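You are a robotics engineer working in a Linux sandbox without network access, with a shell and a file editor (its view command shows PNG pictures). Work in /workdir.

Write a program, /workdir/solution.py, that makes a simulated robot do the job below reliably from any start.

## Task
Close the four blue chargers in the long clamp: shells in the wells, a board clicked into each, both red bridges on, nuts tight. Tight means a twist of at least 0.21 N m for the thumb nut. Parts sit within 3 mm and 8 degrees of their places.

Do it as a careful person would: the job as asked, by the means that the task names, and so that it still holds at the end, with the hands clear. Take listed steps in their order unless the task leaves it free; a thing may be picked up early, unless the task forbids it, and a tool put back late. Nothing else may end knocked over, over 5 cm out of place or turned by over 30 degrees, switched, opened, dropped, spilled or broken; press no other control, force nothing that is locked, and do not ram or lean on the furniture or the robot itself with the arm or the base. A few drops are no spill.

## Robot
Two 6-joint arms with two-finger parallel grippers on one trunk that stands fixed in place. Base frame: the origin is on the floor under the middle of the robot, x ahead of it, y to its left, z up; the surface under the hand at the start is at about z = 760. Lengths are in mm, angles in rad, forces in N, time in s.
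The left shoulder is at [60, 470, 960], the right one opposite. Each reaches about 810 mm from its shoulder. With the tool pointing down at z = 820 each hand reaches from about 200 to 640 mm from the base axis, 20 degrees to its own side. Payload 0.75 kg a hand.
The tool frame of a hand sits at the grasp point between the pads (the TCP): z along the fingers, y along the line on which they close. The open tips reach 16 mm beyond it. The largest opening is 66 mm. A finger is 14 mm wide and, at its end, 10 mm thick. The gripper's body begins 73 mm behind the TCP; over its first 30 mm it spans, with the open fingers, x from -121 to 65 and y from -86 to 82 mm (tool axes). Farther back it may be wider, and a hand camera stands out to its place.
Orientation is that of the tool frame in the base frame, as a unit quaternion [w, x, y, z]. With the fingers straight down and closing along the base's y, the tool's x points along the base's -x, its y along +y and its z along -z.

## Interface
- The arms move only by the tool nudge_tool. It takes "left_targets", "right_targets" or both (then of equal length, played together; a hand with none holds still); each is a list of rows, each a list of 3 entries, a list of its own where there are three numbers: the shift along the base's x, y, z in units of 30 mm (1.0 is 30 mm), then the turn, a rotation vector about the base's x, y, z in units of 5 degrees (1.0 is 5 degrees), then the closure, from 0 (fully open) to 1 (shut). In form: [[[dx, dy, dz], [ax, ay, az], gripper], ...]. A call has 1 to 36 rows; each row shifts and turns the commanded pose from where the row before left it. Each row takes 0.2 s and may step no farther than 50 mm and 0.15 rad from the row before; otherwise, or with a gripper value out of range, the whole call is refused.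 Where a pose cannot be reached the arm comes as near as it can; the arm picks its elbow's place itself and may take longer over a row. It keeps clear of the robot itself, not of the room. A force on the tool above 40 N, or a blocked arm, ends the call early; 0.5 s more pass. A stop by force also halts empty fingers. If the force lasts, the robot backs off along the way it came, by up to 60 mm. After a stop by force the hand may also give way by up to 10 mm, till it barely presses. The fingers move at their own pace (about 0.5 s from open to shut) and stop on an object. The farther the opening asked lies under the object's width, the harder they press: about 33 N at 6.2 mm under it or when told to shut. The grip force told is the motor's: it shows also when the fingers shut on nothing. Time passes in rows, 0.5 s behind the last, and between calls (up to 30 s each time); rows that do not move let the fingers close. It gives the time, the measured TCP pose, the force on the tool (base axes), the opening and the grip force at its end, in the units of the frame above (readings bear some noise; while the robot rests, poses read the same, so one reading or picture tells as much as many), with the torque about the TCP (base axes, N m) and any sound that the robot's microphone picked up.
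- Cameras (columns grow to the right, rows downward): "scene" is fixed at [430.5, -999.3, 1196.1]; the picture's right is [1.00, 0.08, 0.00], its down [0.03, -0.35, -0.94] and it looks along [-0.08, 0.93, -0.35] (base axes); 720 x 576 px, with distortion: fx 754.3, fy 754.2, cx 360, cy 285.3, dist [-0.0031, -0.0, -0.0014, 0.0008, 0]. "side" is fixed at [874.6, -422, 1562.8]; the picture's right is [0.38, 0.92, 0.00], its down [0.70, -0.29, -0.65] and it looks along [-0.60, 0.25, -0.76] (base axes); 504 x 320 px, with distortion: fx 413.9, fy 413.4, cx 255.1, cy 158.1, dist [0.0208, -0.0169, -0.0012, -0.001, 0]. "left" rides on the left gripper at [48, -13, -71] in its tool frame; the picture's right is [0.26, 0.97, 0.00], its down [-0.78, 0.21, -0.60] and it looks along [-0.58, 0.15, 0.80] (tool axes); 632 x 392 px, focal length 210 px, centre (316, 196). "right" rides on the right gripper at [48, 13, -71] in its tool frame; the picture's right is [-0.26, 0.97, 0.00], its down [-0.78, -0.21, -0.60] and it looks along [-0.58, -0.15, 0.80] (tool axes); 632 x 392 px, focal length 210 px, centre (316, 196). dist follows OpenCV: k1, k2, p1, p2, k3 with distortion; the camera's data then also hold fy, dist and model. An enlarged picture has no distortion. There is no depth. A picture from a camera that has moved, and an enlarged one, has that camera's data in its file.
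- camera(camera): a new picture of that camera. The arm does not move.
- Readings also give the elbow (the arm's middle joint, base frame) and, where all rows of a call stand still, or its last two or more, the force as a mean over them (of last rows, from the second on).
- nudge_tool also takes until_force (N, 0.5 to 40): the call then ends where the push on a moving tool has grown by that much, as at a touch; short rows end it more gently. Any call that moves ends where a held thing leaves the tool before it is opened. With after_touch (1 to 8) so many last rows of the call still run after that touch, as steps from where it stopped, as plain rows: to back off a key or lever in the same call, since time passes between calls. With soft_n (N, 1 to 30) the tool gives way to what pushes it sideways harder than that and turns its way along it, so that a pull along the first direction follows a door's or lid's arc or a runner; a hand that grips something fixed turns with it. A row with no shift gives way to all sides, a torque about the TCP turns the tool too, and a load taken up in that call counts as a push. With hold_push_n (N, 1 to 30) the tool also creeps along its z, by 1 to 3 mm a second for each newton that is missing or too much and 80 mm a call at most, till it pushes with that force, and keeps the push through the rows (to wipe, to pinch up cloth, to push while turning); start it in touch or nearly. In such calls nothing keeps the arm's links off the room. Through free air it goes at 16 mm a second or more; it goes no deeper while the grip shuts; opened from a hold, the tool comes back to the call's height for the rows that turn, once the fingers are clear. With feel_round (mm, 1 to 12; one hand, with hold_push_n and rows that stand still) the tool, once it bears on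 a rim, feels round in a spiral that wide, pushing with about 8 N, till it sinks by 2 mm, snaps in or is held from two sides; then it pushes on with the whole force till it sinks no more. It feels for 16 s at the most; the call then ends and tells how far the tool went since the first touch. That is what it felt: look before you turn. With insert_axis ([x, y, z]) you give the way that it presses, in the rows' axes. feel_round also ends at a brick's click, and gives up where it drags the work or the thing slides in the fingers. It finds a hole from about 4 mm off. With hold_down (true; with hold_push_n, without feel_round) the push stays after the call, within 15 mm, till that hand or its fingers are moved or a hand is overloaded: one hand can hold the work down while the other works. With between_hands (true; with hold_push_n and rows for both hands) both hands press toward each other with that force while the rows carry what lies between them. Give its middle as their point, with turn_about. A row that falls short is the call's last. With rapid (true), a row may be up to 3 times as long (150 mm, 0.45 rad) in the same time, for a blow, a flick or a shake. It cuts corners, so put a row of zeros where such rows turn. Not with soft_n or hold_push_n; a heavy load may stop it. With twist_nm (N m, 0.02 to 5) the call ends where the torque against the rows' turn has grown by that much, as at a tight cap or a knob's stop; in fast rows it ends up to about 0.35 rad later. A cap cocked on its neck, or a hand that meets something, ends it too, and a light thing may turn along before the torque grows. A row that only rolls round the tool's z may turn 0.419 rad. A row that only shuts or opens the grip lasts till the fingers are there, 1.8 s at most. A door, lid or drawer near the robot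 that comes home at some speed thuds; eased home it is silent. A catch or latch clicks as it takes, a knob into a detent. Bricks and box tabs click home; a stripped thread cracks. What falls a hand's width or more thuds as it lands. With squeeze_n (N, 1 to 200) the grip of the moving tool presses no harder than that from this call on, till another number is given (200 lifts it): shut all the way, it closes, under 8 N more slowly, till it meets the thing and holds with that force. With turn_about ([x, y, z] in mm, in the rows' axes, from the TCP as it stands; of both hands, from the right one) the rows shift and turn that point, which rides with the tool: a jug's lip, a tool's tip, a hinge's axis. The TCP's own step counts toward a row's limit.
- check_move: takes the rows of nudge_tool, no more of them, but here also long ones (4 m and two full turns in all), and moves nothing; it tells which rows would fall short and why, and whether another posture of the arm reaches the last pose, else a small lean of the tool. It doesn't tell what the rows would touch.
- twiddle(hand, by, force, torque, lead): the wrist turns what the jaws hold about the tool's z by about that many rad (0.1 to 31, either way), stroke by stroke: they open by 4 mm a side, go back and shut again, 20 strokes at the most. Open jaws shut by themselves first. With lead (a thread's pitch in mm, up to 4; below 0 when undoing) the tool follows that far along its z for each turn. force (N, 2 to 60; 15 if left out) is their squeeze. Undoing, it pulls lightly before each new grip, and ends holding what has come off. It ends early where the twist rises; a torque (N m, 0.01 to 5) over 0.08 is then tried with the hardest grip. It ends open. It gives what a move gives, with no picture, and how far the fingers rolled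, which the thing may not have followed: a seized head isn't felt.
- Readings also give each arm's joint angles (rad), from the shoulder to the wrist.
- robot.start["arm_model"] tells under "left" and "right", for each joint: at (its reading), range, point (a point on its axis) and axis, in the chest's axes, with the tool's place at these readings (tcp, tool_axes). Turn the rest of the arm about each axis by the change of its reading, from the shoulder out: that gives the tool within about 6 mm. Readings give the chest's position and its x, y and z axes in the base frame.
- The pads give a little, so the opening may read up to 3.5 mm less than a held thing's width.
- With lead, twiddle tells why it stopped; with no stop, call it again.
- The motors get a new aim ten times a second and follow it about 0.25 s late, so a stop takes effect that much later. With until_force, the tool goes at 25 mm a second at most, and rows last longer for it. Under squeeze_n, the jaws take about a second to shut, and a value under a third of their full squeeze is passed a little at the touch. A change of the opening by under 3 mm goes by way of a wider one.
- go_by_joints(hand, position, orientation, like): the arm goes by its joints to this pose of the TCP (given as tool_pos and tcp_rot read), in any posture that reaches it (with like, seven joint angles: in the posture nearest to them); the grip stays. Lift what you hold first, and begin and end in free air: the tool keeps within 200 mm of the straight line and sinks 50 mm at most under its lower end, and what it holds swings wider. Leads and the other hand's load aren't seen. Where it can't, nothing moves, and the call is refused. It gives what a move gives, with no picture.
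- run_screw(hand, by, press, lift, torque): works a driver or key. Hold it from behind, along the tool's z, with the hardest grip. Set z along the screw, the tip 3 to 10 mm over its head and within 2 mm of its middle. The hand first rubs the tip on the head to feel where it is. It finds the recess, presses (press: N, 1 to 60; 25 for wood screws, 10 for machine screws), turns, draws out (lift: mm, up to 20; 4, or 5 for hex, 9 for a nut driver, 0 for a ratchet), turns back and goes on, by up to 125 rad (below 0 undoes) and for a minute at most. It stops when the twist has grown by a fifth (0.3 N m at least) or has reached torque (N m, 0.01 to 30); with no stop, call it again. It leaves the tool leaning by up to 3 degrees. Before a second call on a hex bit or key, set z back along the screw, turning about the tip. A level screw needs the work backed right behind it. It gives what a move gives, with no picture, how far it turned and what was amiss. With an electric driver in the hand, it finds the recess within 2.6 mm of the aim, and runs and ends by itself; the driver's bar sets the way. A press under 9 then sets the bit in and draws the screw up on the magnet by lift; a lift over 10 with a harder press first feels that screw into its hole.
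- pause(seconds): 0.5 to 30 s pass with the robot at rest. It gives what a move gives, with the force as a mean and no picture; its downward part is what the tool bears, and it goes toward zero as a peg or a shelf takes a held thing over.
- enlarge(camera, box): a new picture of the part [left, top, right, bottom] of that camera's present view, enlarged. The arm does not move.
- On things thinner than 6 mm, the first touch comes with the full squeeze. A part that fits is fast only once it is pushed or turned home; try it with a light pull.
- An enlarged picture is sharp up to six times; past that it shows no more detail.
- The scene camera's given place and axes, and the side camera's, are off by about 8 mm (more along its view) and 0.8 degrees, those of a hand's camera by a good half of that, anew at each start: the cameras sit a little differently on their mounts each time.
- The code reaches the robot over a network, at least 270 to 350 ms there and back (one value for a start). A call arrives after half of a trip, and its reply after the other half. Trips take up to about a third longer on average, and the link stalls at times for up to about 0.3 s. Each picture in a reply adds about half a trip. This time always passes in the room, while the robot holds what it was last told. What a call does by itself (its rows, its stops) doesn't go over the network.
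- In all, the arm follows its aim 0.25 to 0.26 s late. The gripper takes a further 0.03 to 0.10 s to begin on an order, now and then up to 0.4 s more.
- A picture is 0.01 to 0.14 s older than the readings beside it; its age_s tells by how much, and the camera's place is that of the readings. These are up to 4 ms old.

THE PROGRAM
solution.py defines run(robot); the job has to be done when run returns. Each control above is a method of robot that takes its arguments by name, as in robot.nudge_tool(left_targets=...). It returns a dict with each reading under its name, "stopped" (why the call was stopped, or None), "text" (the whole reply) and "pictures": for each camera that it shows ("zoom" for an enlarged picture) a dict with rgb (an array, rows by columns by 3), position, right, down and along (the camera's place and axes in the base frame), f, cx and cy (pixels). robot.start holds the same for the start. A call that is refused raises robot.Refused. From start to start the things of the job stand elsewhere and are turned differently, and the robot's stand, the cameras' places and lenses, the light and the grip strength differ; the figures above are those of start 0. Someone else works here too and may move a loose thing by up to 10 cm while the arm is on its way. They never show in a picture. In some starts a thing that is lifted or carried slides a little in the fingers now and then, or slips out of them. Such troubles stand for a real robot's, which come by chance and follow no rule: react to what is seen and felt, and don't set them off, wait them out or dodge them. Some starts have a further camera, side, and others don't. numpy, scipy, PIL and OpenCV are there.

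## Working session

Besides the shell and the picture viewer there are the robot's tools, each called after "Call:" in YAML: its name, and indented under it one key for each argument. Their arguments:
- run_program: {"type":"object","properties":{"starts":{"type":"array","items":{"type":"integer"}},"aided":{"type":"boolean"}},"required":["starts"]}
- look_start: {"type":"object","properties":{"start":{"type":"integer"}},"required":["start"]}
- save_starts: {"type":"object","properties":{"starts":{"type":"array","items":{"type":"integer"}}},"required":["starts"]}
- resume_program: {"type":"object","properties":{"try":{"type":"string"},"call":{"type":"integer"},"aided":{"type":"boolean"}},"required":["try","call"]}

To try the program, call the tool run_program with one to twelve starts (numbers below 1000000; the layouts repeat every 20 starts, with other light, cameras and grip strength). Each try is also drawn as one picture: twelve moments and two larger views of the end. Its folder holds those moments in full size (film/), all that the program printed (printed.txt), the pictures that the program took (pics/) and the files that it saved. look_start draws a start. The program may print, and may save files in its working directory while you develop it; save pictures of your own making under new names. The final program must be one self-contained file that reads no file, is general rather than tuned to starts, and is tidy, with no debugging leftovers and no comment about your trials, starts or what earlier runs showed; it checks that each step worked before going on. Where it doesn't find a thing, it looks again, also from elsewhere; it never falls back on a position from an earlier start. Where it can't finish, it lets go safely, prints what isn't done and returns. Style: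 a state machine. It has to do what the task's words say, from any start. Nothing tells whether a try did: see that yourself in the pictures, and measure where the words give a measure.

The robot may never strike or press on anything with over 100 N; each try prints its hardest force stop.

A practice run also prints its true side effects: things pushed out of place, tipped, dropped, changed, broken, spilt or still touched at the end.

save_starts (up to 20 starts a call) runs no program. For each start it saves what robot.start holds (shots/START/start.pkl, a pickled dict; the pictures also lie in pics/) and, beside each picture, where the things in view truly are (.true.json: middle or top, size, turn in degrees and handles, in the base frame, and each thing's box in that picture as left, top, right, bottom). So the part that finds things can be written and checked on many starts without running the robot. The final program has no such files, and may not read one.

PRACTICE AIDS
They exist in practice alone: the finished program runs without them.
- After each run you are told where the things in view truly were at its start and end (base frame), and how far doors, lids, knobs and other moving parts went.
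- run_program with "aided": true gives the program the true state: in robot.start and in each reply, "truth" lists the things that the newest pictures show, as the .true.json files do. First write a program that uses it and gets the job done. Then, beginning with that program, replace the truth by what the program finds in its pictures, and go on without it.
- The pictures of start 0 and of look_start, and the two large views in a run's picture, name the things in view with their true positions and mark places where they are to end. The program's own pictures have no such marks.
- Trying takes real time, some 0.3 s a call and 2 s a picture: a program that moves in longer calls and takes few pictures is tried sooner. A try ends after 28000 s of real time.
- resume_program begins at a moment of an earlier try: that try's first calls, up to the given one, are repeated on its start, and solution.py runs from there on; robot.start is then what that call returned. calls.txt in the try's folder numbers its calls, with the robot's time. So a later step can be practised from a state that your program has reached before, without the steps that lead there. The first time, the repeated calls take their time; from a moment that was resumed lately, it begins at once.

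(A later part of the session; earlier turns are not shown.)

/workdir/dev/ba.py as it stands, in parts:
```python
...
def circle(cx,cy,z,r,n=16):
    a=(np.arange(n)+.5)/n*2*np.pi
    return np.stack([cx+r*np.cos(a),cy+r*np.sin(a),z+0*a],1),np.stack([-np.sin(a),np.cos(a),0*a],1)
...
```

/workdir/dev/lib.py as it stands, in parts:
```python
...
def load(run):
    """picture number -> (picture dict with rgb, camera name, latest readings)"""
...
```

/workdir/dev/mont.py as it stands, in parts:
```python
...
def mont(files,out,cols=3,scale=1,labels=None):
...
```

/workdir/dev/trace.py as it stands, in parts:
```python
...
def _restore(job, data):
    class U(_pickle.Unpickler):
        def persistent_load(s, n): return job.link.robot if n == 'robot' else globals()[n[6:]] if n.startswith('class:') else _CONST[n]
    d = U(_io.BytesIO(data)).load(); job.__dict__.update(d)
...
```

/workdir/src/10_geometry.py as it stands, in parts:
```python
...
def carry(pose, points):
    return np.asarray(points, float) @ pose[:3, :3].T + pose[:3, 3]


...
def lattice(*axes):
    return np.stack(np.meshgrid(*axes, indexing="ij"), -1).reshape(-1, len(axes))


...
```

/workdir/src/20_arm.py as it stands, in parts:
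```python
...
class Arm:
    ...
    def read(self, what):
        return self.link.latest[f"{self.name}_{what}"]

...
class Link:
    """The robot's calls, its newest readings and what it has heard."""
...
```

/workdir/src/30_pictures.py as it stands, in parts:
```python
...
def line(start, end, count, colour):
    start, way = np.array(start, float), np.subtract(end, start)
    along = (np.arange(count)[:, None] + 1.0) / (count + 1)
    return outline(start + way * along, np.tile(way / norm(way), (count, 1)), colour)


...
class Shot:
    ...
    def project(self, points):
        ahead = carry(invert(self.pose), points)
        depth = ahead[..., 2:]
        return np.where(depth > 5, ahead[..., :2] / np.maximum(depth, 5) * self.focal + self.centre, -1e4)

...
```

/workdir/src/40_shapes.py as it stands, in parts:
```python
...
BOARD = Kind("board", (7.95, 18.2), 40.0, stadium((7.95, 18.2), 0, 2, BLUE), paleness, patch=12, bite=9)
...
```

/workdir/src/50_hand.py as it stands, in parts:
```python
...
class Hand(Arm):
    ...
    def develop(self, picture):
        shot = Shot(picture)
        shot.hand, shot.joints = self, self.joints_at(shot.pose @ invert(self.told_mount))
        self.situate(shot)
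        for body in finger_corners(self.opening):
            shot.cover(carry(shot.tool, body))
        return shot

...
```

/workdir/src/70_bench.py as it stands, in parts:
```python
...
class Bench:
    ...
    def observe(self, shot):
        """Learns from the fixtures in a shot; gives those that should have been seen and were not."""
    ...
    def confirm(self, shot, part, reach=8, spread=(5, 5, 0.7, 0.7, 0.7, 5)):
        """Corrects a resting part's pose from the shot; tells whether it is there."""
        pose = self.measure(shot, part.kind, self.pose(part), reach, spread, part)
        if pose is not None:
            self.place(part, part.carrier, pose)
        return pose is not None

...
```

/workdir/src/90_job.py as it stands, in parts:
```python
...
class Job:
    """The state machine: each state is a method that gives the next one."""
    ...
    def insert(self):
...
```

```bash
cd /workdir && cat src/80_plans.py src/90_job.py
```

```text
# ------------------------------------------------------------------ choosing hands and grips

HOVER = 26.0                # a held part waits this far over the mouth of its seat
TILTS = range(0, 37, 4)     # a hand reaches farther with its fingers leaning outward
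RELAY_COST = 14.0           # in degrees of tilt

Plan = namedtuple("Plan", "cost hand part spin grip seat")


def gripping(kind, tilt=0.0, along=0.0):
    """The tool's pose on a part: closing across it, the camera toward its +y."""
    return (shift(0, along, -kind.bite / 3) @ turn(x=tilt) @ turn(z=-90) @ DOWN
            @ shift(z=2 / 3 * kind.bite - TIP_Z))


def opening_for(kind):
    return 2 * kind.half[0] + 13


def facing(hand):
    """Seats are taken so that the hand leans, and its camera looks, toward the other hand's side."""
    return turn(z=0 if hand.name == "right" else 180)


class Planner:
    def __init__(self, bench, right, left):
        self.bench, self.right, self.left = bench, right, left

    def strain(self, hand, tool, kind, blocks):
        """What speaks against a pose of the tool: infinite if it is out of reach or meets something."""
        if not (hand.reaches(tool, 8) and hand.reaches(shift(z=35) @ tool, 4)):
            return np.inf
        room = clearance(carry(tool, hand_surface(opening_for(kind))), blocks)
        return 4 * max(6 - room, 0) if room > -2 else np.inf

    def moves(self, hand, part, seats):
        """The ways in which one hand can bring a part to one of the seats."""
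        kind, pose, blocks = part.kind, self.bench.pose(part), self.bench.blocks(part)
        spins = [turn(z=spin) @ facing(hand) for spin in kind.spins]
        for tilt in TILTS:
            ways = []
            for along in (0, -15, 15, -30, 30) if kind is BRIDGE else (0,):
                grip = gripping(kind, tilt, along)
                starts = [self.strain(hand, pose @ spin @ grip, kind, blocks)
                          + abs(wrap(heading(pose @ spin @ facing(hand)))) / 100 for spin in spins]
                for seat in seats if min(starts) < np.inf else ():
                    if not (tilt and kind is NUT and seat.carrier is CLAMP):
                        end = self.bench.pose(seat) @ shift(z=seat.leeway) @ facing(hand) @ grip
                        cost = tilt + abs(along) / 2 + min(starts) + self.strain(hand, end, kind, blocks)
                        ways += [Plan(cost, hand, part, spins[np.argmin(starts)], grip, seat)] * int(cost < np.inf)
            yield from ways
            if len({way.seat for way in ways if way.cost < tilt + 6}) == len(seats):
                return

    def onward_cost(self, rest, seat):
        stand_in = Part(rest.kind, rest.carrier, rest.local)
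        return min((way.cost for way in self.moves(self.right, stand_in, [seat])), default=np.inf)

    def rests(self, kind, spots):
        """Where a part can be left for another grip."""
        seats = [rest for rest in RESTS if rest.kind is kind and self.bench.located(rest)]
        if kind in (BRIDGE, NUT):
            roomy = {(x, y) for x, y, room in spots if room > kind.half[1] + 12}
            nearest = sorted(roomy, key=lambda spot: np.hypot(spot[0] - 300, spot[1] + (kind is NUT) * 200))
            seats += [Seat(kind, None, shift(x, y, TABLE + kind.height), 0) for x, y in nearest[:4]]
        return [rest for rest in seats if not self.bench.occupant(rest)]

    def route(self, seat, spots):
        """The best next move toward filling the seat, directly or by way of a rest; None if there is none."""
        spares = self.bench.spares(seat.kind)
        ways = [way for hand in (self.right, self.left)[:1 + (seat.kind is SHELL)] for part in spares
                for way in self.moves(hand, part, [seat])]
        if min((way.cost for way in ways), default=np.inf) > 24:
            onward = {rest: self.onward_cost(rest, seat) for rest in self.rests(seat.kind, spots) if rest is not seat}
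            rests = [rest for rest, cost in onward.items() if cost < np.inf]
            for hand, part in product((self.left, self.right), spares if rests else ()):
                if hand is self.left or part.carrier is None:
                    ways += [way._replace(cost=RELAY_COST + max(way.cost, onward[way.seat]) + way.cost / 10)
                             for way in self.moves(hand, part, rests)]
        return min(ways, key=lambda way: way.cost, default=None)


# ------------------------------------------------------------------ the job

CLEAR_HEIGHT = 875.0        # on the way, nothing hangs lower than this
MOST_TROUBLES = 8           # for one seat
PROBES = [(0, 0), (0, 0), (0, 2), (0, -2), (1.5, 0), (-1.5, 0), (0, 4), (0, -4)]    # aims at a seat, try by try


def vantage(x, y, z, pitch, yaw):
    return shift(x, y, z) @ turn(y=pitch) @ turn(z=yaw) @ DOWN


PARKS = {"right": vantage(300, -400, 1080, 0, -60), "left": vantage(300, 300, 1080, 0, -15)}
VANTAGES = {"right": [vantage(380, -260, 1100, 8, 15), vantage(490, -260, 1060, 8, 15), vantage(450, -200, 1000, 0, -60),
                      vantage(450, -500, 1020, 0, -90), vantage(330, -130, 1020, 0, -90)],
            "left": [PARKS["left"], vantage(480, 280, 1060, 8, -15), vantage(420, 260, 1020, 0, 60),
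                     vantage(330, 130, 1020, 0, 90)]}


class Job:
    """The state machine: each state is a method that gives the next one."""

    def __init__(self, robot):
        self.link = Link(robot)
        self.right, self.left = Hand(self.link, "right"), Hand(self.link, "left")
        self.bench = Bench([self.right, self.left])
        self.planner = Planner(self.bench, self.right, self.left)
        self.open_seats = list(JOB)
        self.busy = None            # the hand that is out of its parking place
        self.plan, self.spots = None, []
        self.troubles = self.probes = 0

    def run(self):
        state = self.survey
        while state:
            try:
                state = state()
            except Trouble as trouble:
                state = self.recover(trouble)

    # ---- moving and looking

    def employ(self, hand):
        if self.busy not in (None, hand):
            self.travel(self.busy, PARKS[self.busy.name])
        self.busy = hand

    def travel(self, hand, goal):
        """Moves up, across and down, unless the goal is close by."""
        hang = TIP_Z + (hand.load.kind.height if hand.load else 0)
        vias = [hand.drawn_in(shift(z=CLEAR_HEIGHT + hang - pose[2, 3]) @ pose)
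                for pose in (hand.pose, goal) if pose[2, 3] - hang < CLEAR_HEIGHT]
        step = gap(hand.pose, goal)
        hand.sweep(*(vias if norm(step[:2]) > 30 or norm(step[3:]) > 40 else []), goal)

    def look(self, hand):
        shot = hand.develop(hand.picture())
        shot.missed = self.bench.observe(shot)
        return shot

    def take_stock(self, shot):
        for kind in (BRIDGE, NUT):
            self.bench.spot(shot, kind)
        self.spots += self.bench.free_spots(shot)

    def step_for(self, hand, part_pose):
        """The tool's pose that puts the load at this pose."""
        return part_pose @ invert(hand.load.local)

    # ---- states

    def survey(self):
        """Both cameras learn how they sit on their hands, and find the fixtures and the parts."""
        for hand, count in ((self.left, 1), (self.right, 3)):
            pictures = [self.link.robot.start["pictures"][hand.name]]
            for pose in VANTAGES[hand.name][:count]:
                hand.sweep(pose)
                pictures.append(hand.picture())
            self.bench.atlas.set_mount(hand, hand.find_mount(pictures))
            shots = [hand.develop(picture) for picture in pictures]
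            for step in (self.bench.observe, self.take_stock):
                for shot in shots:
                    hand.situate(shot)
                    step(shot)
        self.busy = self.right
        return self.choose

    def choose(self):
        if not self.open_seats:
            return self.finish
        self.plan = CLAMP in self.bench.atlas.known and self.planner.route(self.open_seats[0], self.spots)
        return self.approach if self.plan else self.search

    def search(self):
        """Looks from one place after another until there is a way to go on."""
        seat, self.spots = self.open_seats[0], []
        for hand in (self.busy, self.left if self.busy is self.right else self.right):
            for pose in sorted(VANTAGES[hand.name], key=lambda pose: norm(gap(hand.pose, pose)[:2])):
                self.employ(hand)
                self.travel(hand, pose)
                shot = self.look(hand)
                if TRAY in shot.missed:
                    self.bench.atlas.known.discard(TRAY)
                    self.bench.discover(shot, TRAY)
                self.take_stock(shot)
                self.bench.recount(shot, seat.kind)
                if CLAMP in self.bench.atlas.known and self.planner.route(seat, self.spots):
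                    return self.choose
        raise Trouble(f"no {seat.kind.name} was found within reach")

    def approach(self):
        """Hovers over the part and makes sure of its place."""
        _, hand, part, spin, grip, _ = self.plan
        self.employ(hand)
        hand.closure = 1 - opening_for(part.kind) / FULL_OPENING
        hover = shift(z=part.kind.bite + 26) @ self.bench.pose(part) @ spin @ grip
        self.travel(hand, hand.drawn_in(hover))
        self.bench.atlas.loosen(TRAY)
        shot = self.look(hand)
        if self.bench.confirm(shot, part, 10, (6, 6, 1, 8, 8, 0.1) if part.kind is NUT else (6, 6, 0.7, 0.7, 0.7, 5)):
            return self.grasp
        if part.carrier is TRAY and TRAY in shot.missed:
            self.bench.atlas.known.discard(TRAY)
            self.bench.discover(shot, TRAY)
        else:
            self.bench.parts.remove(part)
            self.take_stock(shot)
        raise Trouble(f"the {part.kind.name} is not where it was")

    def grasp(self):
        _, hand, part, spin, grip, _ = self.plan
        pose = self.bench.pose(part)
        pose = shift(*pose[:3, 3]) @ turn(z=heading(pose)) @ spin
        goal, tips = pose @ grip, shift(z=TIP_Z)
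        if norm(gap(hand.pose, goal)[:2]) > 5:
            hand.sweep(shift(z=part.kind.bite + 15) @ goal)
        if hand.lower(goal @ tips, tips, 3, aim=1.2) and gap(hand.pose, goal)[2] < -part.kind.bite / 2:
            raise Trouble(f"the fingers met something over the {part.kind.name}")
        hand.set_opening(0)
        if abs(hand.opening - 2 * part.kind.half[0] + 1) > 3:
            raise Trouble(f"the fingers closed to {hand.opening:.0f} mm on the {part.kind.name}")
        depth = next((rest.depth + 8 for rest in RESTS if self.bench.occupant(rest) is part), 8)
        self.bench.place(part, hand, self.bench.pose(part) @ spin)
        part.local[1, 3] = 0
        hand.load, self.probes = part, 0
        hand.rise(depth)
        return self.bring

    def seat_pose(self):
        hand, seat = self.plan.hand, self.plan.seat
        pose = self.bench.pose(seat)
        if seat.kind is BOARD and seat.carrier is CLAMP:
            shell = self.bench.occupant(Part(SHELL, CLAMP, seat.local))
            pose = shift(*self.bench.pose(shell)[:2, 3], pose[2, 3]) @ turn(z=heading(self.bench.pose(shell)))
        return pose @ facing(hand)

    def bring(self):
        """Holds the part over its seat and looks at both."""
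        hand, seat = self.plan.hand, self.plan.seat
        self.travel(hand, hand.drawn_in(self.step_for(hand, self.seat_pose() @ shift(z=seat.depth + HOVER))))
        self.check_hold()
        shot = self.look(hand)
        if not self.bench.confirm_load(shot):
            raise Trouble(f"the {seat.kind.name} is not seen in the fingers")
        return self.insert

    def check_hold(self):
        hand = self.plan.hand
        if hand.opening < hand.load.kind.half[0]:
            part, hand.load = hand.load, None
            self.bench.parts.remove(part)
            raise Trouble(f"the {part.kind.name} has slipped out of the fingers")

    def insert(self):
        hand, seat = self.plan.hand, self.plan.seat
        pose = self.seat_pose() @ shift(*PROBES[self.probes % len(PROBES)])
        foot = shift(z=-min(seat.kind.height, 45))
        goal, point = pose @ foot, hand.load.local @ foot
        step = gap(hand.pose @ point, goal)
        if norm(step[:2]) > 5 or norm(step[3:]) > 4:
            hand.sweep(self.step_for(hand, pose @ shift(z=seat.depth + HOVER - 8)))
        met = hand.lower(goal @ shift(z=-5), point, seat.depth + 5, push=5)
        self.check_hold()
        short = -gap(hand.pose @ point, goal)[2]
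        if met and short < seat.leeway:
            return self.tighten if seat.kind is NUT and seat.carrier is CLAMP else self.release
        self.probes += 1
        hand.rise(seat.depth - short + 8)
        raise Trouble(f"the {seat.kind.name} stopped {short:.0f} mm over its seat")

    def release(self):
        hand, seat = self.plan.hand, self.plan.seat
        part, hand.load = hand.load, None
        self.bench.place(part, seat.carrier, self.bench.pose(part) @ facing(hand))
        part.local[2, 3] = seat.local[2, 3]
        hand.set_opening(opening_for(part.kind))
        hand.rise(part.kind.bite + 20, step=12)
        return self.click if part.kind is BOARD and seat.carrier is CLAMP else self.verify

    def click(self):
        """Presses the board home with the shut fingertips, beside its socket."""
        hand, tips = self.plan.hand, shift(TIP_X, 0, TIP_Z)
        for along in (8, -8):
            goal = self.seat_pose() @ shift(y=along) @ turn(z=-90) @ DOWN
            hand.closure, self.link.heard = 1.0, ""
            hand.sweep(shift(z=18) @ goal @ invert(tips))
            hand.lower(shift(z=-6) @ goal, tips, 12, aim=1.5, push=16, until=lambda: "snap" in self.link.heard)
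            hand.rise(20, step=12)
            if "snap" in self.link.heard:
                hand.set_opening(opening_for(BOARD))
                return self.verify
        raise Trouble("the board did not click")

    def tighten(self):
        raise NotImplementedError

    def verify(self):
        """Looks whether the part sits where it was put."""
        _, hand, part, _, _, seat = self.plan
        shot = self.look(hand)
        if not self.bench.confirm(shot, part, 4, (2, 2, 2, 2, 2, 0.1 if part.kind is NUT else 3)):
            self.bench.parts.remove(part)
            raise Trouble(f"the {part.kind.name} is not seen in its seat")
        if seat is self.open_seats[0]:
            self.open_seats.remove(seat)
            self.bench.fitted.append(part)
            self.troubles = 0
        return self.choose

    def recover(self, trouble):
        print(f"Trouble: {trouble}")
        self.troubles += 1
        if self.troubles > MOST_TROUBLES:
            return None
        if self.busy.load:
            return self.bring
        return self.choose

    def finish(self):
        self.travel(self.busy, PARKS[self.busy.name])


def run(robot):
    Job(robot).run()
```

```bash
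cd /workdir && cat dev/trace.py dev/harness.py dev/lib.py dev/mont.py dev/opt.py dev/build.sh dev/replay.py; ls runs; tail -60 runs/018_start8/printed.txt
```

```text
# ---- development tracing and checkpoints
import io as _io, sys as _sys, types as _types
_CONST = {f'{n}{i}': o for n in ('JOB', 'RESTS') for i, o in enumerate(globals()[n])}
_CONST.update({k.name: k for k in (CLAMP, TRAY, SHELL, BOARD, BRIDGE, NUT)})
def _dump(job):
    ids = {id(o): n for n, o in _CONST.items()}; ids[id(job.link.robot)] = 'robot'
    class P(_pickle.Pickler):
        def persistent_id(s, o):
            if isinstance(o, type) and globals().get(o.__name__) is o and o.__module__ == Job.__module__: return 'class:' + o.__name__
            return ids.get(id(o))
    keep = job.link.latest; job.link.latest = None; f = _io.BytesIO(); P(f).dump(job.__dict__); job.link.latest = keep; return f.getvalue()
def _restore(job, data):
    class U(_pickle.Unpickler):
        def persistent_load(s, n): return job.link.robot if n == 'robot' else globals()[n[6:]] if n.startswith('class:') else _CONST[n]
    d = U(_io.BytesIO(data)).load(); job.__dict__.update(d)
def _v(v, d=1): return '(' + ' '.join(f'{x:.{d}f}' for x in v) + ')'
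VERBOSE = globals().get('VERBOSE', 1); _steps = []; POINTS = {}
def _wrap(cls, name, after=None, before=None):
    f = getattr(cls, name)
    def g(s, *a, **k):
        b = before(s, *a, **k) if before else None
        r = f(s, *a, **k)
        if after: after(s, r, b, *a, **k)
        return r
    g.__name__ = name; setattr(cls, name, g)
def _lower_before(h, goal, point, mouth, **k): _steps.clear(); h._g = (goal, point, mouth)
def _lower_after(h, r, b, goal, point, mouth, **k):
    h._g = None; print(f'   lower n{len(_steps)} met={r}', *_steps[-(12 if VERBOSE > 1 else 7):])
def _steer_after(h, r, b, *a):
    if getattr(h, '_g', None):
        e = -gap(h.pose @ h._g[1], h._g[0]); _steps.append(f'[{e[0]:.1f} {e[1]:.1f} z{e[2]:.1f} F{h.force[2]:.0f}{" " + str(h.link.latest["heard"]) if h.link.latest.get("heard") else ""}]')
_wrap(Arm, 'lower', _lower_after, _lower_before); _wrap(Arm, 'steer', _steer_after)
def _show_fit(s, r, b, model, pose, *a, **k): s.last = r if len(model) > 20 or not hasattr(s, 'last') else s.last
_wrap(Shot, 'fit', _show_fit)
_wrap(Bench, 'confirm', lambda s, r, b, shot, part, *a, **k: print(f'   confirm p{SPY.n} {part.kind.name} {r} s{shot.last.support:.2f}/{shot.last.count} moved', _v(as_vector(invert(b) @ s.pose(part))), 'at', _v(part.local[:3, 3]), 'missed' * bool(getattr(shot, 'missed', 0)), *[f.name for f in getattr(shot, 'missed', [])]), lambda s, shot, part, *a, **k: s.pose(part))
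_wrap(Bench, 'confirm_load', lambda s, r, b, shot: print(f'   load p{SPY.n} {r} s{shot.last.support:.2f}/{shot.last.count} slid', _v(as_vector(invert(b) @ shot.hand.load.local)), f'w{shot.hand.opening}', 'missed' * bool(shot.missed), *[f.name for f in shot.missed]), lambda s, shot: shot.hand.load.local)
def _state(name):
    f = getattr(Job, name)
    def g(job, *a):
        if not a: POINTS[len(SPY.log) - 1, name] = _dump(job)
        if name in globals().get('STOP', ()) and SPY.moved: raise _End
        SPY.moved = True
        if name == 'approach':
            p = job.plan; print(f'== {len(JOB) - len(job.open_seats)} {p.part.kind.name} {p.hand.name} cost {p.cost:.0f} tilt {lean_of(p.grip @ DOWN):.0f} along {p.grip[1, 3]:.0f} from', _v(job.bench.pose(p.part)[:3, 3], 0), 'to', p.seat.carrier and p.seat.carrier.name, _v(p.seat.local[:3, 3], 0))
        elif VERBOSE > 1 or name in ('search', 'tighten', 'finish'): print(' >', name)
        return f(job, *a)
    g.__name__ = name; setattr(Job, name, g)
for _n in 'choose search approach grasp bring insert release click tighten verify finish'.split():
    if hasattr(Job, _n): _state(_n)
def main(robot):
    SPY.moved = False
    try:
        if 'RESUME' not in globals(): return Job(robot).run()
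        folder, call, name = RESUME; old = _pickle.load(open(f'/workdir/runs/{folder}/log.pkl', 'rb')); points = _pickle.load(open(f'/workdir/runs/{folder}/points.pkl', 'rb'))
        POINTS.update({k: v for k, v in points.items() if k[0] < call})
        SPY.log = old[:call + 1]; SPY.n = sum(len(r['pictures']) for _, _, r in SPY.log)
        job = Job.__new__(Job); job.link = Link(robot); _restore(job, points[call, name])
        job.link.latest = [r for _, _, r in SPY.log if 'right_tool_pos' in r][-1]
        job.survey = getattr(job, globals().get('ENTER', name)); _d = _dump
        def first(): del job.survey; return getattr(job, globals().get('ENTER', name))
        job.survey = first; job.run()
    finally:
        if not _OFF: _pickle.dump(POINTS, open('points.pkl', 'wb'))


# ---- development harness
import pickle as _pickle, time as _time, os as _os
np.set_printoptions(precision=2, suppress=True, linewidth=200)
_OFF = globals().get('_OFF', 0)
class _End(BaseException): pass
class _Spy:
    """Logs every call; with REPLAY=(run folder, calls) first answers from that run's log."""
    def __init__(s, robot, replay):
        s._r = robot; s.Refused = robot.Refused; s.log = []; s.n = 0; s.old = []; s.start = robot.start
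        if replay:
            s.dir = '/workdir/runs/' + replay[0]; s.old = _pickle.load(open(s.dir + '/log.pkl', 'rb'))[:replay[1] + 1]
            s.start = s._fill(s.old[0][2])
        s.log.append(('start', {}, s._strip(s.start)))
    def _fill(s, r):
        return {**r, 'pictures': {c: {**p, 'rgb': cv2.imread(s.dir + '/' + p['file'])[:, :, ::-1]} for c, p in r['pictures'].items()}}
    def _strip(s, r):
        out = {k: v for k, v in r.items() if k != 'pictures'}; out['pictures'] = {}
        for c, p in r.get('pictures', {}).items():
            s.n += 1; f = f'p{s.n:03d}.png'
            if not _OFF: cv2.imwrite(f, np.ascontiguousarray(p['rgb'][:, :, ::-1]))
            out['pictures'][c] = {**{k: v for k, v in p.items() if k != 'rgb'}, 'file': f}
            p['file'] = f
        return out
    @property
    def live(s): return len(s.log) >= len(s.old)
    def __getattr__(s, name):
        def f(**k):
            if not s.live:
                was, k, r = s.old[len(s.log)]; assert was == name, (len(s.log), was, name); r = s._fill(r)
            elif _OFF: raise _End
            else: r = getattr(s._r, name)(**k)
            s.log.append((name, k, s._strip(r))); return r
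        return f
_print = print
def print(*a, **k):
    if SPY.live or _OFF: _print(f'[{len(SPY.log) - 1}]', *a, **k)
_run = globals().get('run')
def run(robot):
    global SPY
    SPY = spy = _Spy(robot, globals().get('REPLAY')); t0 = _time.time()
    try: (globals().get('main') or _run)(spy)
    except _End: pass
    finally:
        if not _OFF: _pickle.dump(spy.log, open('log.pkl', 'wb'))
        _print('real time', round(_time.time() - t0), 'calls', len(spy.log) - 1, 'pics', spy.n)
import glob,pickle,sys,os
sys.path.insert(0,'/workdir/dev')
from mont import mont
exec(''.join(open(f).read() for f in sorted(glob.glob('/workdir/src/*.py'))))
np.set_printoptions(precision=2,suppress=True,linewidth=200)
def load(run):
    """picture number -> (picture dict with rgb, camera name, latest readings)"""
    run=run if run.startswith('/') else '/workdir/runs/'+run
    log=pickle.load(open(f'{run}/log.pkl','rb')); out={}; last=None
    if isinstance(log[0],dict):
        for e in log:
            if 'file' in e:
                p=dict(e['pic']); p['rgb']=cv2.imread(f"{run}/{e['file']}")[:,:,::-1]; out[int(e['file'][1:-4])]=(p,e.get('cam','right'),e['r'])
        return out
    for name,k,r in log:
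        if 'right_tool_pos' in r: last=r
        for c,p in r['pictures'].items():
            p=dict(p); p['rgb']=cv2.imread(f"{run}/{p['file']}")[:,:,::-1]; p['truth']=r.get('truth')
            out[int(p['file'][1:-4])]=(p,k.get('camera',c),last)
    return out
def toolpose(r,h):
    w,x,y,z=r[h+'_tcp_rot']; return frame(r[h+'_tool_pos'],Rotation.from_quat([x,y,z,w]).as_matrix())
def draw(shot,sets,k=1,box=None,mask=False):
    im=np.ascontiguousarray(np.clip(shot.rgb,0,255).astype(np.uint8)[:,:,::-1])
    if mask: im[shot.free==0,0]=120
    x0=y0=0
    if box is not None:
        x0,y0,x1,y1=[int(v) for v in box]; x0=max(x0,0); y0=max(y0,0); im=im[y0:y1,x0:x1]
    im=cv2.resize(im,None,fx=k,fy=k,interpolation=cv2.INTER_CUBIC)
    for e,col in zip(sets,[(255,0,255),(0,255,255),(0,255,0),(0,128,255)]*9):
        for u in (shot.project(e[:,:3])-[x0,y0]+.5)*k-.5:
            if abs(u).max()<5000: cv2.circle(im,tuple((u*16).round().astype(int)),16,col,-1,cv2.LINE_AA,4)
    return im
def truth(layout):
    th={}
    for f in glob.glob(f'/workdir/shots/{layout%20}/pics/*.true.json'):
        import json
        for t in json.load(open(f))['things']: th[(t['name'],tuple(t['centre']))]=t
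    return list(th.values())
def plot(series,title='',size=(420,330),xl=None,yl=None,lines=False):
    W,H=size; im=np.full((H,W,3),255,np.uint8)
    X=np.concatenate([np.asarray(s[0],float) for s in series]); Y=np.concatenate([np.asarray(s[1],float) for s in series])
    x0,x1=xl or (X.min(),X.max()+1e-9); y0,y1=yl or (Y.min(),Y.max()+1e-9)
    px=lambda x,y:(int(35+(x-x0)/(x1-x0)*(W-45)),int(H-20-(y-y0)/(y1-y0)*(H-40)))
    def ticks(a,b):
        st=10**np.floor(np.log10((b-a)/4)); st*=[k for k in(1,2,5,10) if (b-a)/(st*k)<9][0]; return np.arange(np.ceil(a/st),np.floor(b/st)+1)*st
    for t in ticks(x0,x1): cv2.line(im,px(t,y0),px(t,y1),(220,220,220)); cv2.putText(im,f'{t:g}',(px(t,y0)[0]-10,H-5),0,.35,(0,0,0))
    for t in ticks(y0,y1): cv2.line(im,px(x0,t),px(x1,t),(220,220,220)); cv2.putText(im,f'{t:g}',(2,px(x0,t)[1]+4),0,.35,(0,0,0))
    for (xs,ys),c in zip(series,[(200,0,0),(0,0,220),(0,150,0),(0,140,220),(160,0,160),(0,0,0)]*9):
        p=[px(x,y) for x,y in zip(xs,ys)]
        for a in p: cv2.circle(im,a,2,c,-1)
        if lines: cv2.polylines(im,[np.array(p)],False,c)
    cv2.putText(im,title,(60,14),0,.45,(0,0,0)); return im
import sys,cv2,numpy as np
def mont(files,out,cols=3,scale=1,labels=None):
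    ims=[cv2.imread(f) if isinstance(f,str) else f for f in files]
    H=max(i.shape[0] for i in ims);W=max(i.shape[1] for i in ims)
    L=[]
    for k,(f,i) in enumerate(zip(files,ims)):
        c=np.zeros((H,W,3),np.uint8); c[:i.shape[0],:i.shape[1]]=i
        lab=labels[k] if labels else (f.split('/')[-1][:-4] if isinstance(f,str) else str(k))
        cv2.putText(c,lab,(5,20),0,0.6,(0,255,255),2); L.append(c)
    while len(L)%cols: L.append(np.zeros((H,W,3),np.uint8))
    m=np.vstack([np.hstack(L[i:i+cols]) for i in range(0,len(L),cols)])
    if scale!=1: m=cv2.resize(m,None,fx=scale,fy=scale,interpolation=cv2.INTER_AREA)
    cv2.imwrite(out,m)
if __name__=='__main__':
    d=sys.argv[1]; cols=int(sys.argv[2]); sc=float(sys.argv[3])
    mont([f'{d}/p{int(n):03d}.png' for n in sys.argv[4:]],'/workdir/tmp/m.png',cols,sc)
STOP=('tighten',)
#!/bin/bash
# build.sh [experiment files]: concatenates the sources with the harness
cd /workdir; cat src/*.py "$@" dev/harness.py > solution.py; python3 -m py_compile solution.py
import sys,pickle
def replay(run,files,n=None):
    """runs a program offline against a run's log; returns its globals"""
    import glob
    g={'_OFF':1,'__name__':'offline'}
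    exec(''.join(open(f).read() for f in sorted(glob.glob('/workdir/src/*.py'))+files+['/workdir/dev/harness.py']),g)
    g['REPLAY']=(run,n or 10**6)
    class R: Refused=Exception; start=None
    g['run'](R()); return g
002_start0
003_start12
004_start12
004_start3
005_start12
006_start20
006_start21
006_start22
006_start23
006_start24
006_start25
006_start26
006_start27
006_start28
006_start29
007_start12
008_start12
008_start3
009_start12
010_start12
011_start12
012_start12
013_start12
014_start12
015_start14
016_start12
016_start5
017_start12
018_start8
[8] == 0 shell right cost 0 tilt 0 along 0 from (333 -106 822) to clamp (0 29 26)
[10]    confirm p9 shell True s1.00/46 moved (-0.0 0.6 0.7 -0.3 0.0 0.3) at (27.0 -89.4 33.7) 
[22]    lower n12 met=False [-0.1 -0.3 z6.9 F2] [1.0 0.7 z4.4 F2] [0.7 1.0 z3.9 F0] [-0.6 -0.7 z3.8 F0] [-0.6 0.2 z1.7 F3] [0.1 0.7 z1.5 F3] [0.7 0.5 z-0.6 F2]
[28]    load p10 True s1.00/32 slid (0.5 0.6 0.8 -1.2 0.1 0.1) w19.5 
[41]    lower n13 met=True [0.1 0.1 z19.5 F3] [-0.3 0.8 z16.3 F3] [-0.9 -0.8 z12.9 F2] [-1.1 -0.3 z9.6 F2] [-0.3 0.2 z7.2 F3] [-0.0 0.9 z6.6 F6] [0.4 1.1 z6.5 F15]
[47]    confirm p11 shell True s1.00/46 moved (0.7 1.3 2.4 -1.1 0.2 0.3) at (0.8 31.4 28.4) 
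[47] == 1 shell right cost 0 tilt 0 along 0 from (344 -48 822) to clamp (0 -29 26)
[49]    confirm p12 shell True s1.00/46 moved (0.0 0.7 0.7 -0.3 0.1 0.1) at (27.0 -29.3 33.7) 
[59]    lower n10 met=False [-0.2 -1.8 z9.6 F2] [-0.9 -1.7 z5.9 F2] [-1.2 -1.0 z5.1 F2] [-0.5 -0.5 z4.2 F0] [-0.1 -0.1 z2.8 F2] [2.2 0.9 z1.3 F3] [-0.6 -0.2 z0.1 F1]
[65]    load p13 True s1.00/33 slid (0.7 0.0 0.8 -1.0 0.1 -0.0) w19.5 
[77]    lower n12 met=True [0.4 0.1 z22.4 F3] [0.1 -0.4 z20.4 F3] [0.0 0.1 z17.1 F3] [-0.8 -0.5 z14.7 F2] [-1.0 -0.2 z11.3 F2] [-0.6 -0.2 z7.3 F3] [-0.1 0.1 z6.3 F8]
[83]    confirm p14 shell True s1.00/46 moved (0.7 1.5 2.0 -0.9 0.2 0.1) at (0.5 -27.4 28.0) 
[83] == 2 shell right cost 0 tilt 0 along 0 from (356 11 822) to clamp (0 -101 26)
[85]    confirm p15 shell True s0.83/46 moved (-0.3 1.1 0.7 -0.2 0.1 0.7) at (26.7 31.1 33.7) 
[93]    lower n8 met=False [-0.3 -1.4 z15.7 F2] [0.4 -1.1 z13.5 F2] [-1.1 -1.8 z6.7 F1] [-0.3 -0.1 z6.1 F1] [0.2 0.1 z4.7 F2] [1.0 0.2 z3.1 F3] [0.4 -0.3 z-0.5 F2]
[99]    load p16 True s1.00/27 slid (0.4 0.3 1.6 -2.0 0.1 0.1) w19.2 
[107]    lower n8 met=True [-1.6 0.6 z40.1 F3] [-0.6 0.3 z34.5 F2] [-0.4 -0.3 z29.2 F3] [-0.6 -0.3 z26.9 F4] [-0.2 0.1 z24.3 F2] [0.0 0.0 z21.4 F6] [0.4 0.0 z21.2 F17]
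[109] Trouble: the shell stopped 16 mm over its seat
[111]    load p17 True s1.00/28 slid (0.4 0.7 0.7 -0.2 0.1 0.1) w19.2 
[124]    lower n13 met=True [-0.6 -0.5 z19.4 F2] [-0.3 0.2 z18.5 F3] [0.0 0.1 z15.9 F2] [-0.1 0.2 z13.2 F3] [0.1 0.4 z10.2 F2] [0.1 0.2 z7.5 F3] [0.5 0.1 z6.9 F14]
[130]    confirm p18 shell True s1.00/46 moved (0.2 1.4 2.2 -1.0 0.2 0.4) at (0.5 -99.4 28.2) 
[130] == 3 shell right cost 12 tilt 12 along -1 from (369 70 822) to clamp (0 101 26)
[132]    confirm p19 shell True s1.00/46 moved (-0.1 0.4 0.8 -0.2 0.1 0.2) at (26.9 90.4 33.8) 
[141]    lower n9 met=False [-0.1 -0.4 z13.7 F2] [-0.8 -1.3 z9.3 F2] [0.6 -1.1 z6.0 F2] [0.5 -0.6 z5.8 F2] [-0.1 0.3 z4.3 F2] [-0.1 0.8 z3.0 F2] [-0.1 0.9 z0.7 F2]
[147]    load p20 True s1.00/32 slid (0.5 0.6 1.1 -1.4 0.1 0.0) w19.5 
[159]    lower n12 met=True [-0.2 -0.4 z23.6 F2] [0.6 0.0 z21.4 F3] [0.0 0.4 z17.6 F2] [0.0 -0.5 z15.5 F3] [-0.0 -0.1 z12.4 F2] [-0.6 0.1 z8.7 F2] [-0.3 0.3 z6.6 F13]
[165]    confirm p21 shell True s1.00/46 moved (0.6 1.8 2.2 -0.7 0.2 -0.2) at (0.3 103.0 28.2) 
[165] == 4 board right cost 0 tilt 0 along 0 from (280 -96 811) to clamp (0 29 28)
[167]    confirm p22 board True s1.00/46 moved (0.0 0.5 0.1 -0.2 -0.0 -0.8) at (-27.0 -89.5 21.9) 
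[174]    lower n7 met=False [-0.0 -1.6 z27.0 F2] [-0.1 -2.0 z19.9 F3] [0.2 -1.5 z13.2 F3] [0.0 -0.6 z10.1 F2] [0.1 -0.9 z6.7 F3] [-0.1 -1.1 z2.7 F2] [-0.2 -0.8 z0.1 F2]
[181]    load p23 False s0.59/20 slid (-0.0 0.0 0.0 -0.0 0.0 -0.0) w15.5 
[181] Trouble: the board is not seen in the fingers
[183]    load p24 True s0.75/22 slid (0.1 -3.1 -6.6 -13.2 -0.0 0.1) w15.5 
[198]    lower n14 met=True [-0.7 0.1 z40.2 F3] [-0.2 0.2 z38.3 F2] [0.6 0.3 z36.3 F2] [1.4 0.8 z33.4 F2] [0.6 0.2 z30.1 F4] [0.5 0.6 z29.8 F7] [1.9 1.8 z29.3 F12]
[202] Trouble: the board stopped 24 mm over its seat
[204]    load p25 True s0.79/22 slid (0.1 0.1 1.0 -0.6 0.0 0.1) w15.4 
[216]    lower n12 met=True [0.1 0.4 z42.8 F2] [-0.2 -0.3 z40.3 F3] [-0.4 -0.1 z37.1 F4] [-0.2 -0.5 z34.1 F3] [-0.7 -0.3 z30.8 F2] [0.4 0.5 z30.3 F6] [1.4 1.6 z29.9 F11]
[220] Trouble: the board stopped 25 mm over its seat
[222]    load p26 True s0.75/22 slid (0.1 0.8 0.2 -0.0 0.0 0.1) w15.4 
[234]    lower n12 met=True [-0.6 -0.5 z43.1 F2] [-1.3 -1.1 z38.8 F2] [-1.8 -1.2 z35.3 F1] [0.8 -0.6 z34.4 F3] [0.7 -1.0 z30.9 F2] [0.5 0.1 z30.5 F5] [1.7 1.0 z30.0 F11]
[238] Trouble: the board stopped 25 mm over its seat
[240]    load p27 True s0.80/22 slid (0.1 -0.5 0.2 0.1 0.0 0.1) w15.4 
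[253]    lower n13 met=True [-1.3 -1.5 z42.2 F2] [0.3 -0.7 z41.7 F2] [0.9 -0.0 z39.5 F2] [0.7 -0.2 z37.7 F3] [-0.2 0.3 z33.4 F1] [1.6 1.3 z32.1 F6] [2.0 1.2 z31.6 F8]
[256] Trouble: the board stopped 27 mm over its seat
[258]    load p28 True s0.87/22 slid (-0.0 0.2 0.1 0.5 -0.0 0.1) w15.4 
[270]    lower n12 met=True [-0.6 0.2 z43.2 F2] [0.2 -0.2 z40.5 F3] [0.1 -0.4 z37.5 F3] [-0.6 -0.2 z34.5 F2] [-1.0 0.6 z31.7 F4] [-0.1 1.3 z30.9 F6] [0.1 1.2 z30.4 F11]
[274] Trouble: the board stopped 25 mm over its seat
[276]    load p29 True s0.76/22 slid (0.1 -0.3 0.1 0.3 -0.0 0.1) w15.4 
[294]    lower n18 met=True [-0.2 1.2 z41.2 F2] [0.4 -0.6 z40.9 F1] [0.1 -0.3 z39.2 F2] [-0.0 -0.1 z36.0 F2] [0.9 0.6 z34.1 F2] [1.2 1.2 z31.4 F3] [2.0 1.9 z30.8 F8]
[297] Trouble: the board stopped 26 mm over its seat
[299]    load p30 True s0.81/22 slid (-0.1 0.2 0.2 0.7 -0.0 0.1) w15.4 
[310]    lower n11 met=True [0.1 0.3 z45.7 F2] [0.8 0.1 z43.2 F2] [0.0 0.4 z40.3 F3] [0.2 -0.1 z37.9 F3] [-0.6 -0.3 z35.0 F3] [-0.7 -0.2 z32.7 F3] [0.2 -0.2 z31.9 F9]
[313] Trouble: the board stopped 27 mm over its seat
[315]    load p31 True s0.79/22 slid (0.2 -0.1 0.0 -0.1 0.0 0.1) w15.4 
[326]    lower n10 met=True [-0.3 0.0 z45.8 F2] [-0.0 -0.5 z42.4 F2] [-1.0 -0.7 z38.5 F1] [-0.1 -0.9 z36.2 F2] [0.5 -0.4 z33.6 F3] [0.8 0.2 z32.4 F5] [1.6 1.0 z31.9 F8]
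[329] Trouble: the board stopped 27 mm over its seat
real time 500 calls 329 pics 31
```

```bash
cd /workdir && cat > dev/v1.py <<'E'
import sys; sys.path.insert(0,'/workdir/dev')
from lib import *
ims=[]
for n in (22,23,24,25):
    im=cv2.imread(f'/workdir/runs/018_start8/p{n:03d}.png')[40:220,200:440]
    ims.append(cv2.resize(im,None,fx=3.2,fy=3.2,interpolation=cv2.INTER_CUBIC))
mont(ims,'/workdir/tmp/m.png',2)
E
python3 dev/v1.py
```

```text
(no output)
```

View /workdir/tmp/m.png

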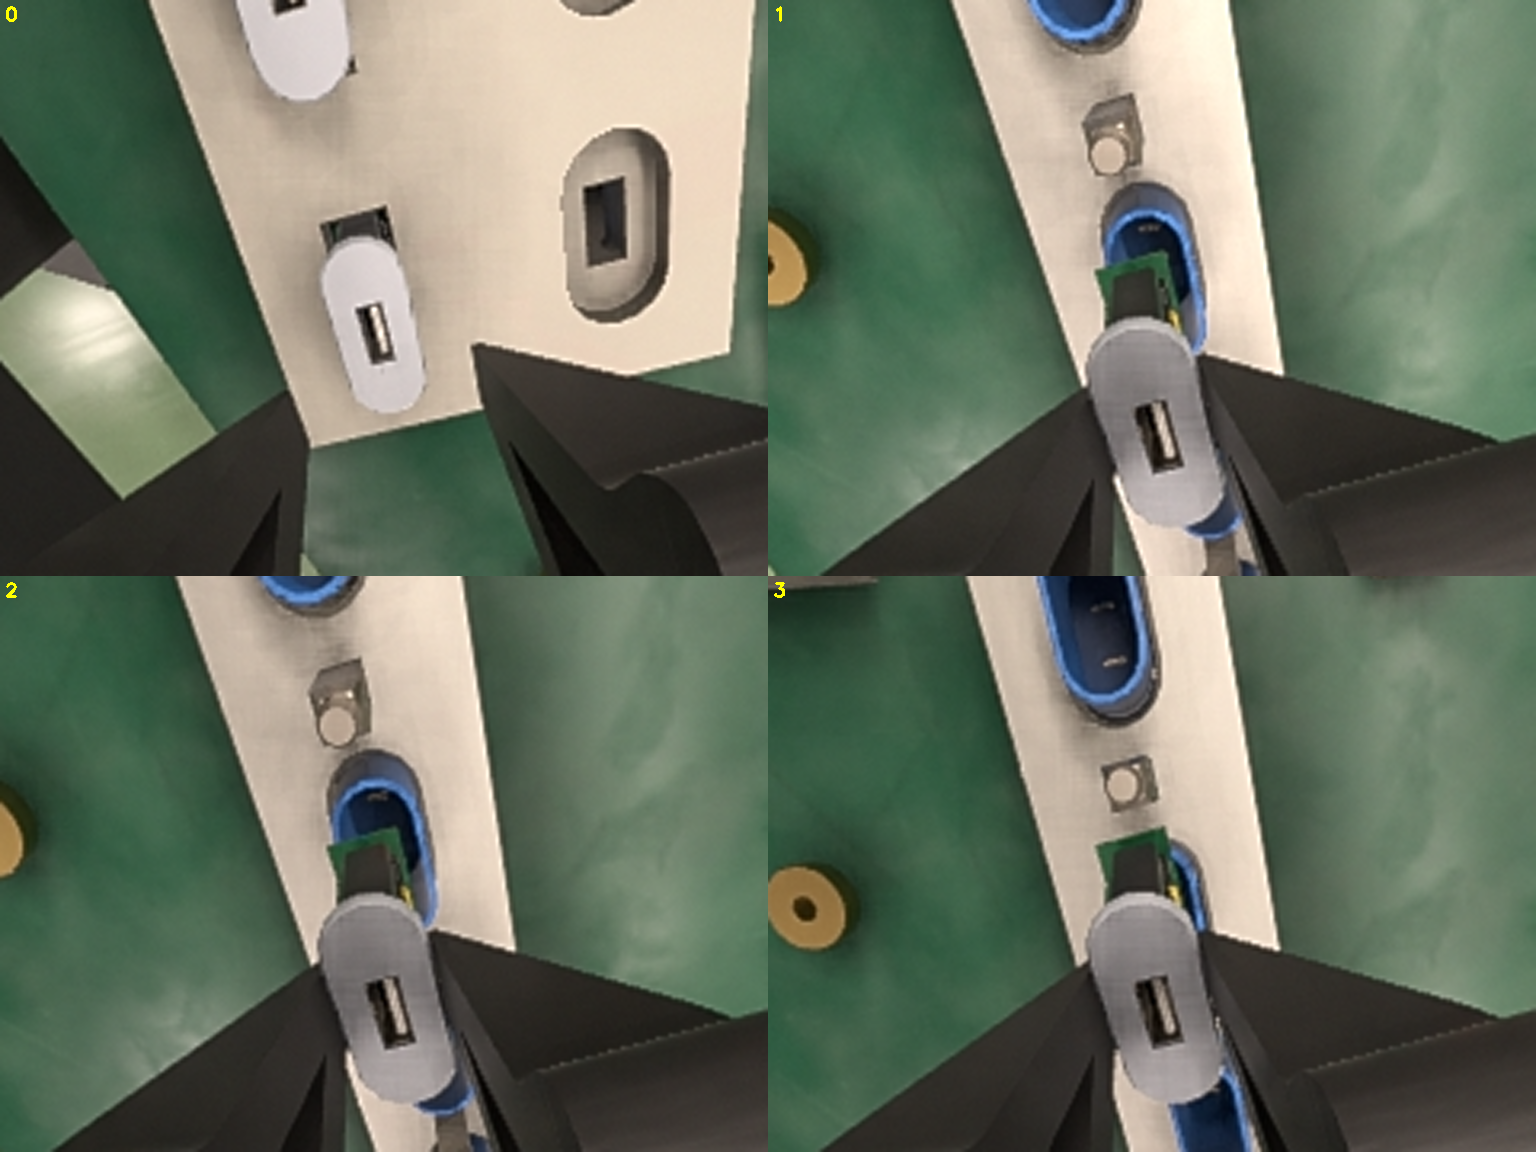

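```bash
cd /workdir && cat > dev/ck.py <<'E'
"""offline access to a run's checkpoints"""
import sys,glob,pickle
sys.path.insert(0,'/workdir/dev')
from mont import mont
_OFF=1
exec(''.join(open(f).read() for f in sorted(glob.glob('/workdir/src/*.py'))+['/workdir/dev/trace.py','/workdir/dev/harness.py']))
class _S: n=0; log=[0]; live=True; moved=False
SPY=_S()
from lib import draw, truth, plot
class Run:
    def __init__(s,name):
        s.dir='/workdir/runs/'+name; s.log=pickle.load(open(s.dir+'/log.pkl','rb')); s.points=pickle.load(open(s.dir+'/points.pkl','rb'))
        s.pics={int(p['file'][1:-4]):(i,c) for i,(n,k,r) in enumerate(s.log) for c,p in r['pictures'].items()}
    def pic(s,n):
        i,c=s.pics[n]; p=dict(s.log[i][2]['pictures'][c]); p['rgb']=cv2.imread(f"{s.dir}/{p['file']}")[:,:,::-1]; return p
    def job(s,call,latest=None):
        key=max((k for k in s.points if k[0]<=call),key=lambda k:k[0])
        class R: Refused=Exception; start=s.log[0][2]
        job=Job.__new__(Job); job.link=Link(R()); _restore(job,s.points[key]); job.key=key
        job.link.latest=[r for _,_,r in s.log[:(latest or call)+1] if 'right_tool_pos' in r][-1]; return job
    def shot(s,n,observe=True):
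        i,c=s.pics[n]; job=s.job(i-1,i); c=s.log[i][1].get('camera',c); hand=getattr(job,c); shot=hand.develop(s.pic(n))
        shot.missed=job.bench.observe(shot) if observe else []
        return job,shot
def ortho(shot,pose,half,k=12):
    xs,ys=np.arange(-half[0],half[0],1/k),np.arange(-half[1],half[1],1/k)
    P=lattice(xs,ys,[0]).reshape(len(xs),len(ys),3); px=shot.project(carry(pose,P)).astype(np.float32)
    im=cv2.remap(shot.rgb,px,None,cv2.INTER_CUBIC); return np.ascontiguousarray(np.clip(im,0,255).astype(np.uint8)[:,:,::-1])
E
cat > dev/v2.py <<'E'
exec(open('/workdir/dev/ck.py').read())
r=Run('018_start8'); ims=[]
job,shot=r.shot(22); job.bench.confirm(shot,job.plan.part); poses=[(shot,job.bench.pose(job.plan.part))]
for p in job.bench.parts:
    if p.kind is BOARD and p is not job.plan.part and job.bench.confirm(shot,p): poses.append((shot,job.bench.pose(p)))
job,shot=r.shot(23); poses.append((shot,job.bench.pose(job.plan.part)))
k=16
for shot,pose in poses:
    im=ortho(shot,pose,(12,24),k)
    for e in BOARD.outline: cv2.circle(im,(int((e[1]+24)*k),int((e[0]+12)*k)),2,(255,0,255),-1)
    for y in range(-20,21,5): cv2.line(im,((y+24)*k,0),((y+24)*k,15),(0,255,255))
    for x in range(-10,11,5): cv2.line(im,(0,(x+12)*k),(15,(x+12)*k),(0,255,255))
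    ims.append(im)
mont(ims,'/workdir/tmp/m.png',2)
E
python3 dev/v2.py
```

```text
[0]    confirm p0 shell True s1.00/25 moved (-2.3 2.2 -0.1 0.1 -0.0 -0.8) at (-2.0 105.1 28.0) 
[0]    confirm p0 board True s1.00/46 moved (0.0 0.5 0.1 -0.2 -0.0 -0.9) at (-27.0 -89.5 21.9) 
[0]    confirm p0 board True s1.00/32 moved (0.0 0.0 -0.2 0.0 -0.0 0.1) at (-27.0 -30.0 21.6) 
[0]    confirm p0 board False s0.00/0 moved (0.0 0.0 0.0 0.0 0.0 -0.0) at (-27.0 30.0 21.8) 
[0]    confirm p0 board False s0.00/0 moved (0.0 0.0 0.0 0.0 0.0 -0.0) at (-27.0 90.0 21.8) 
```

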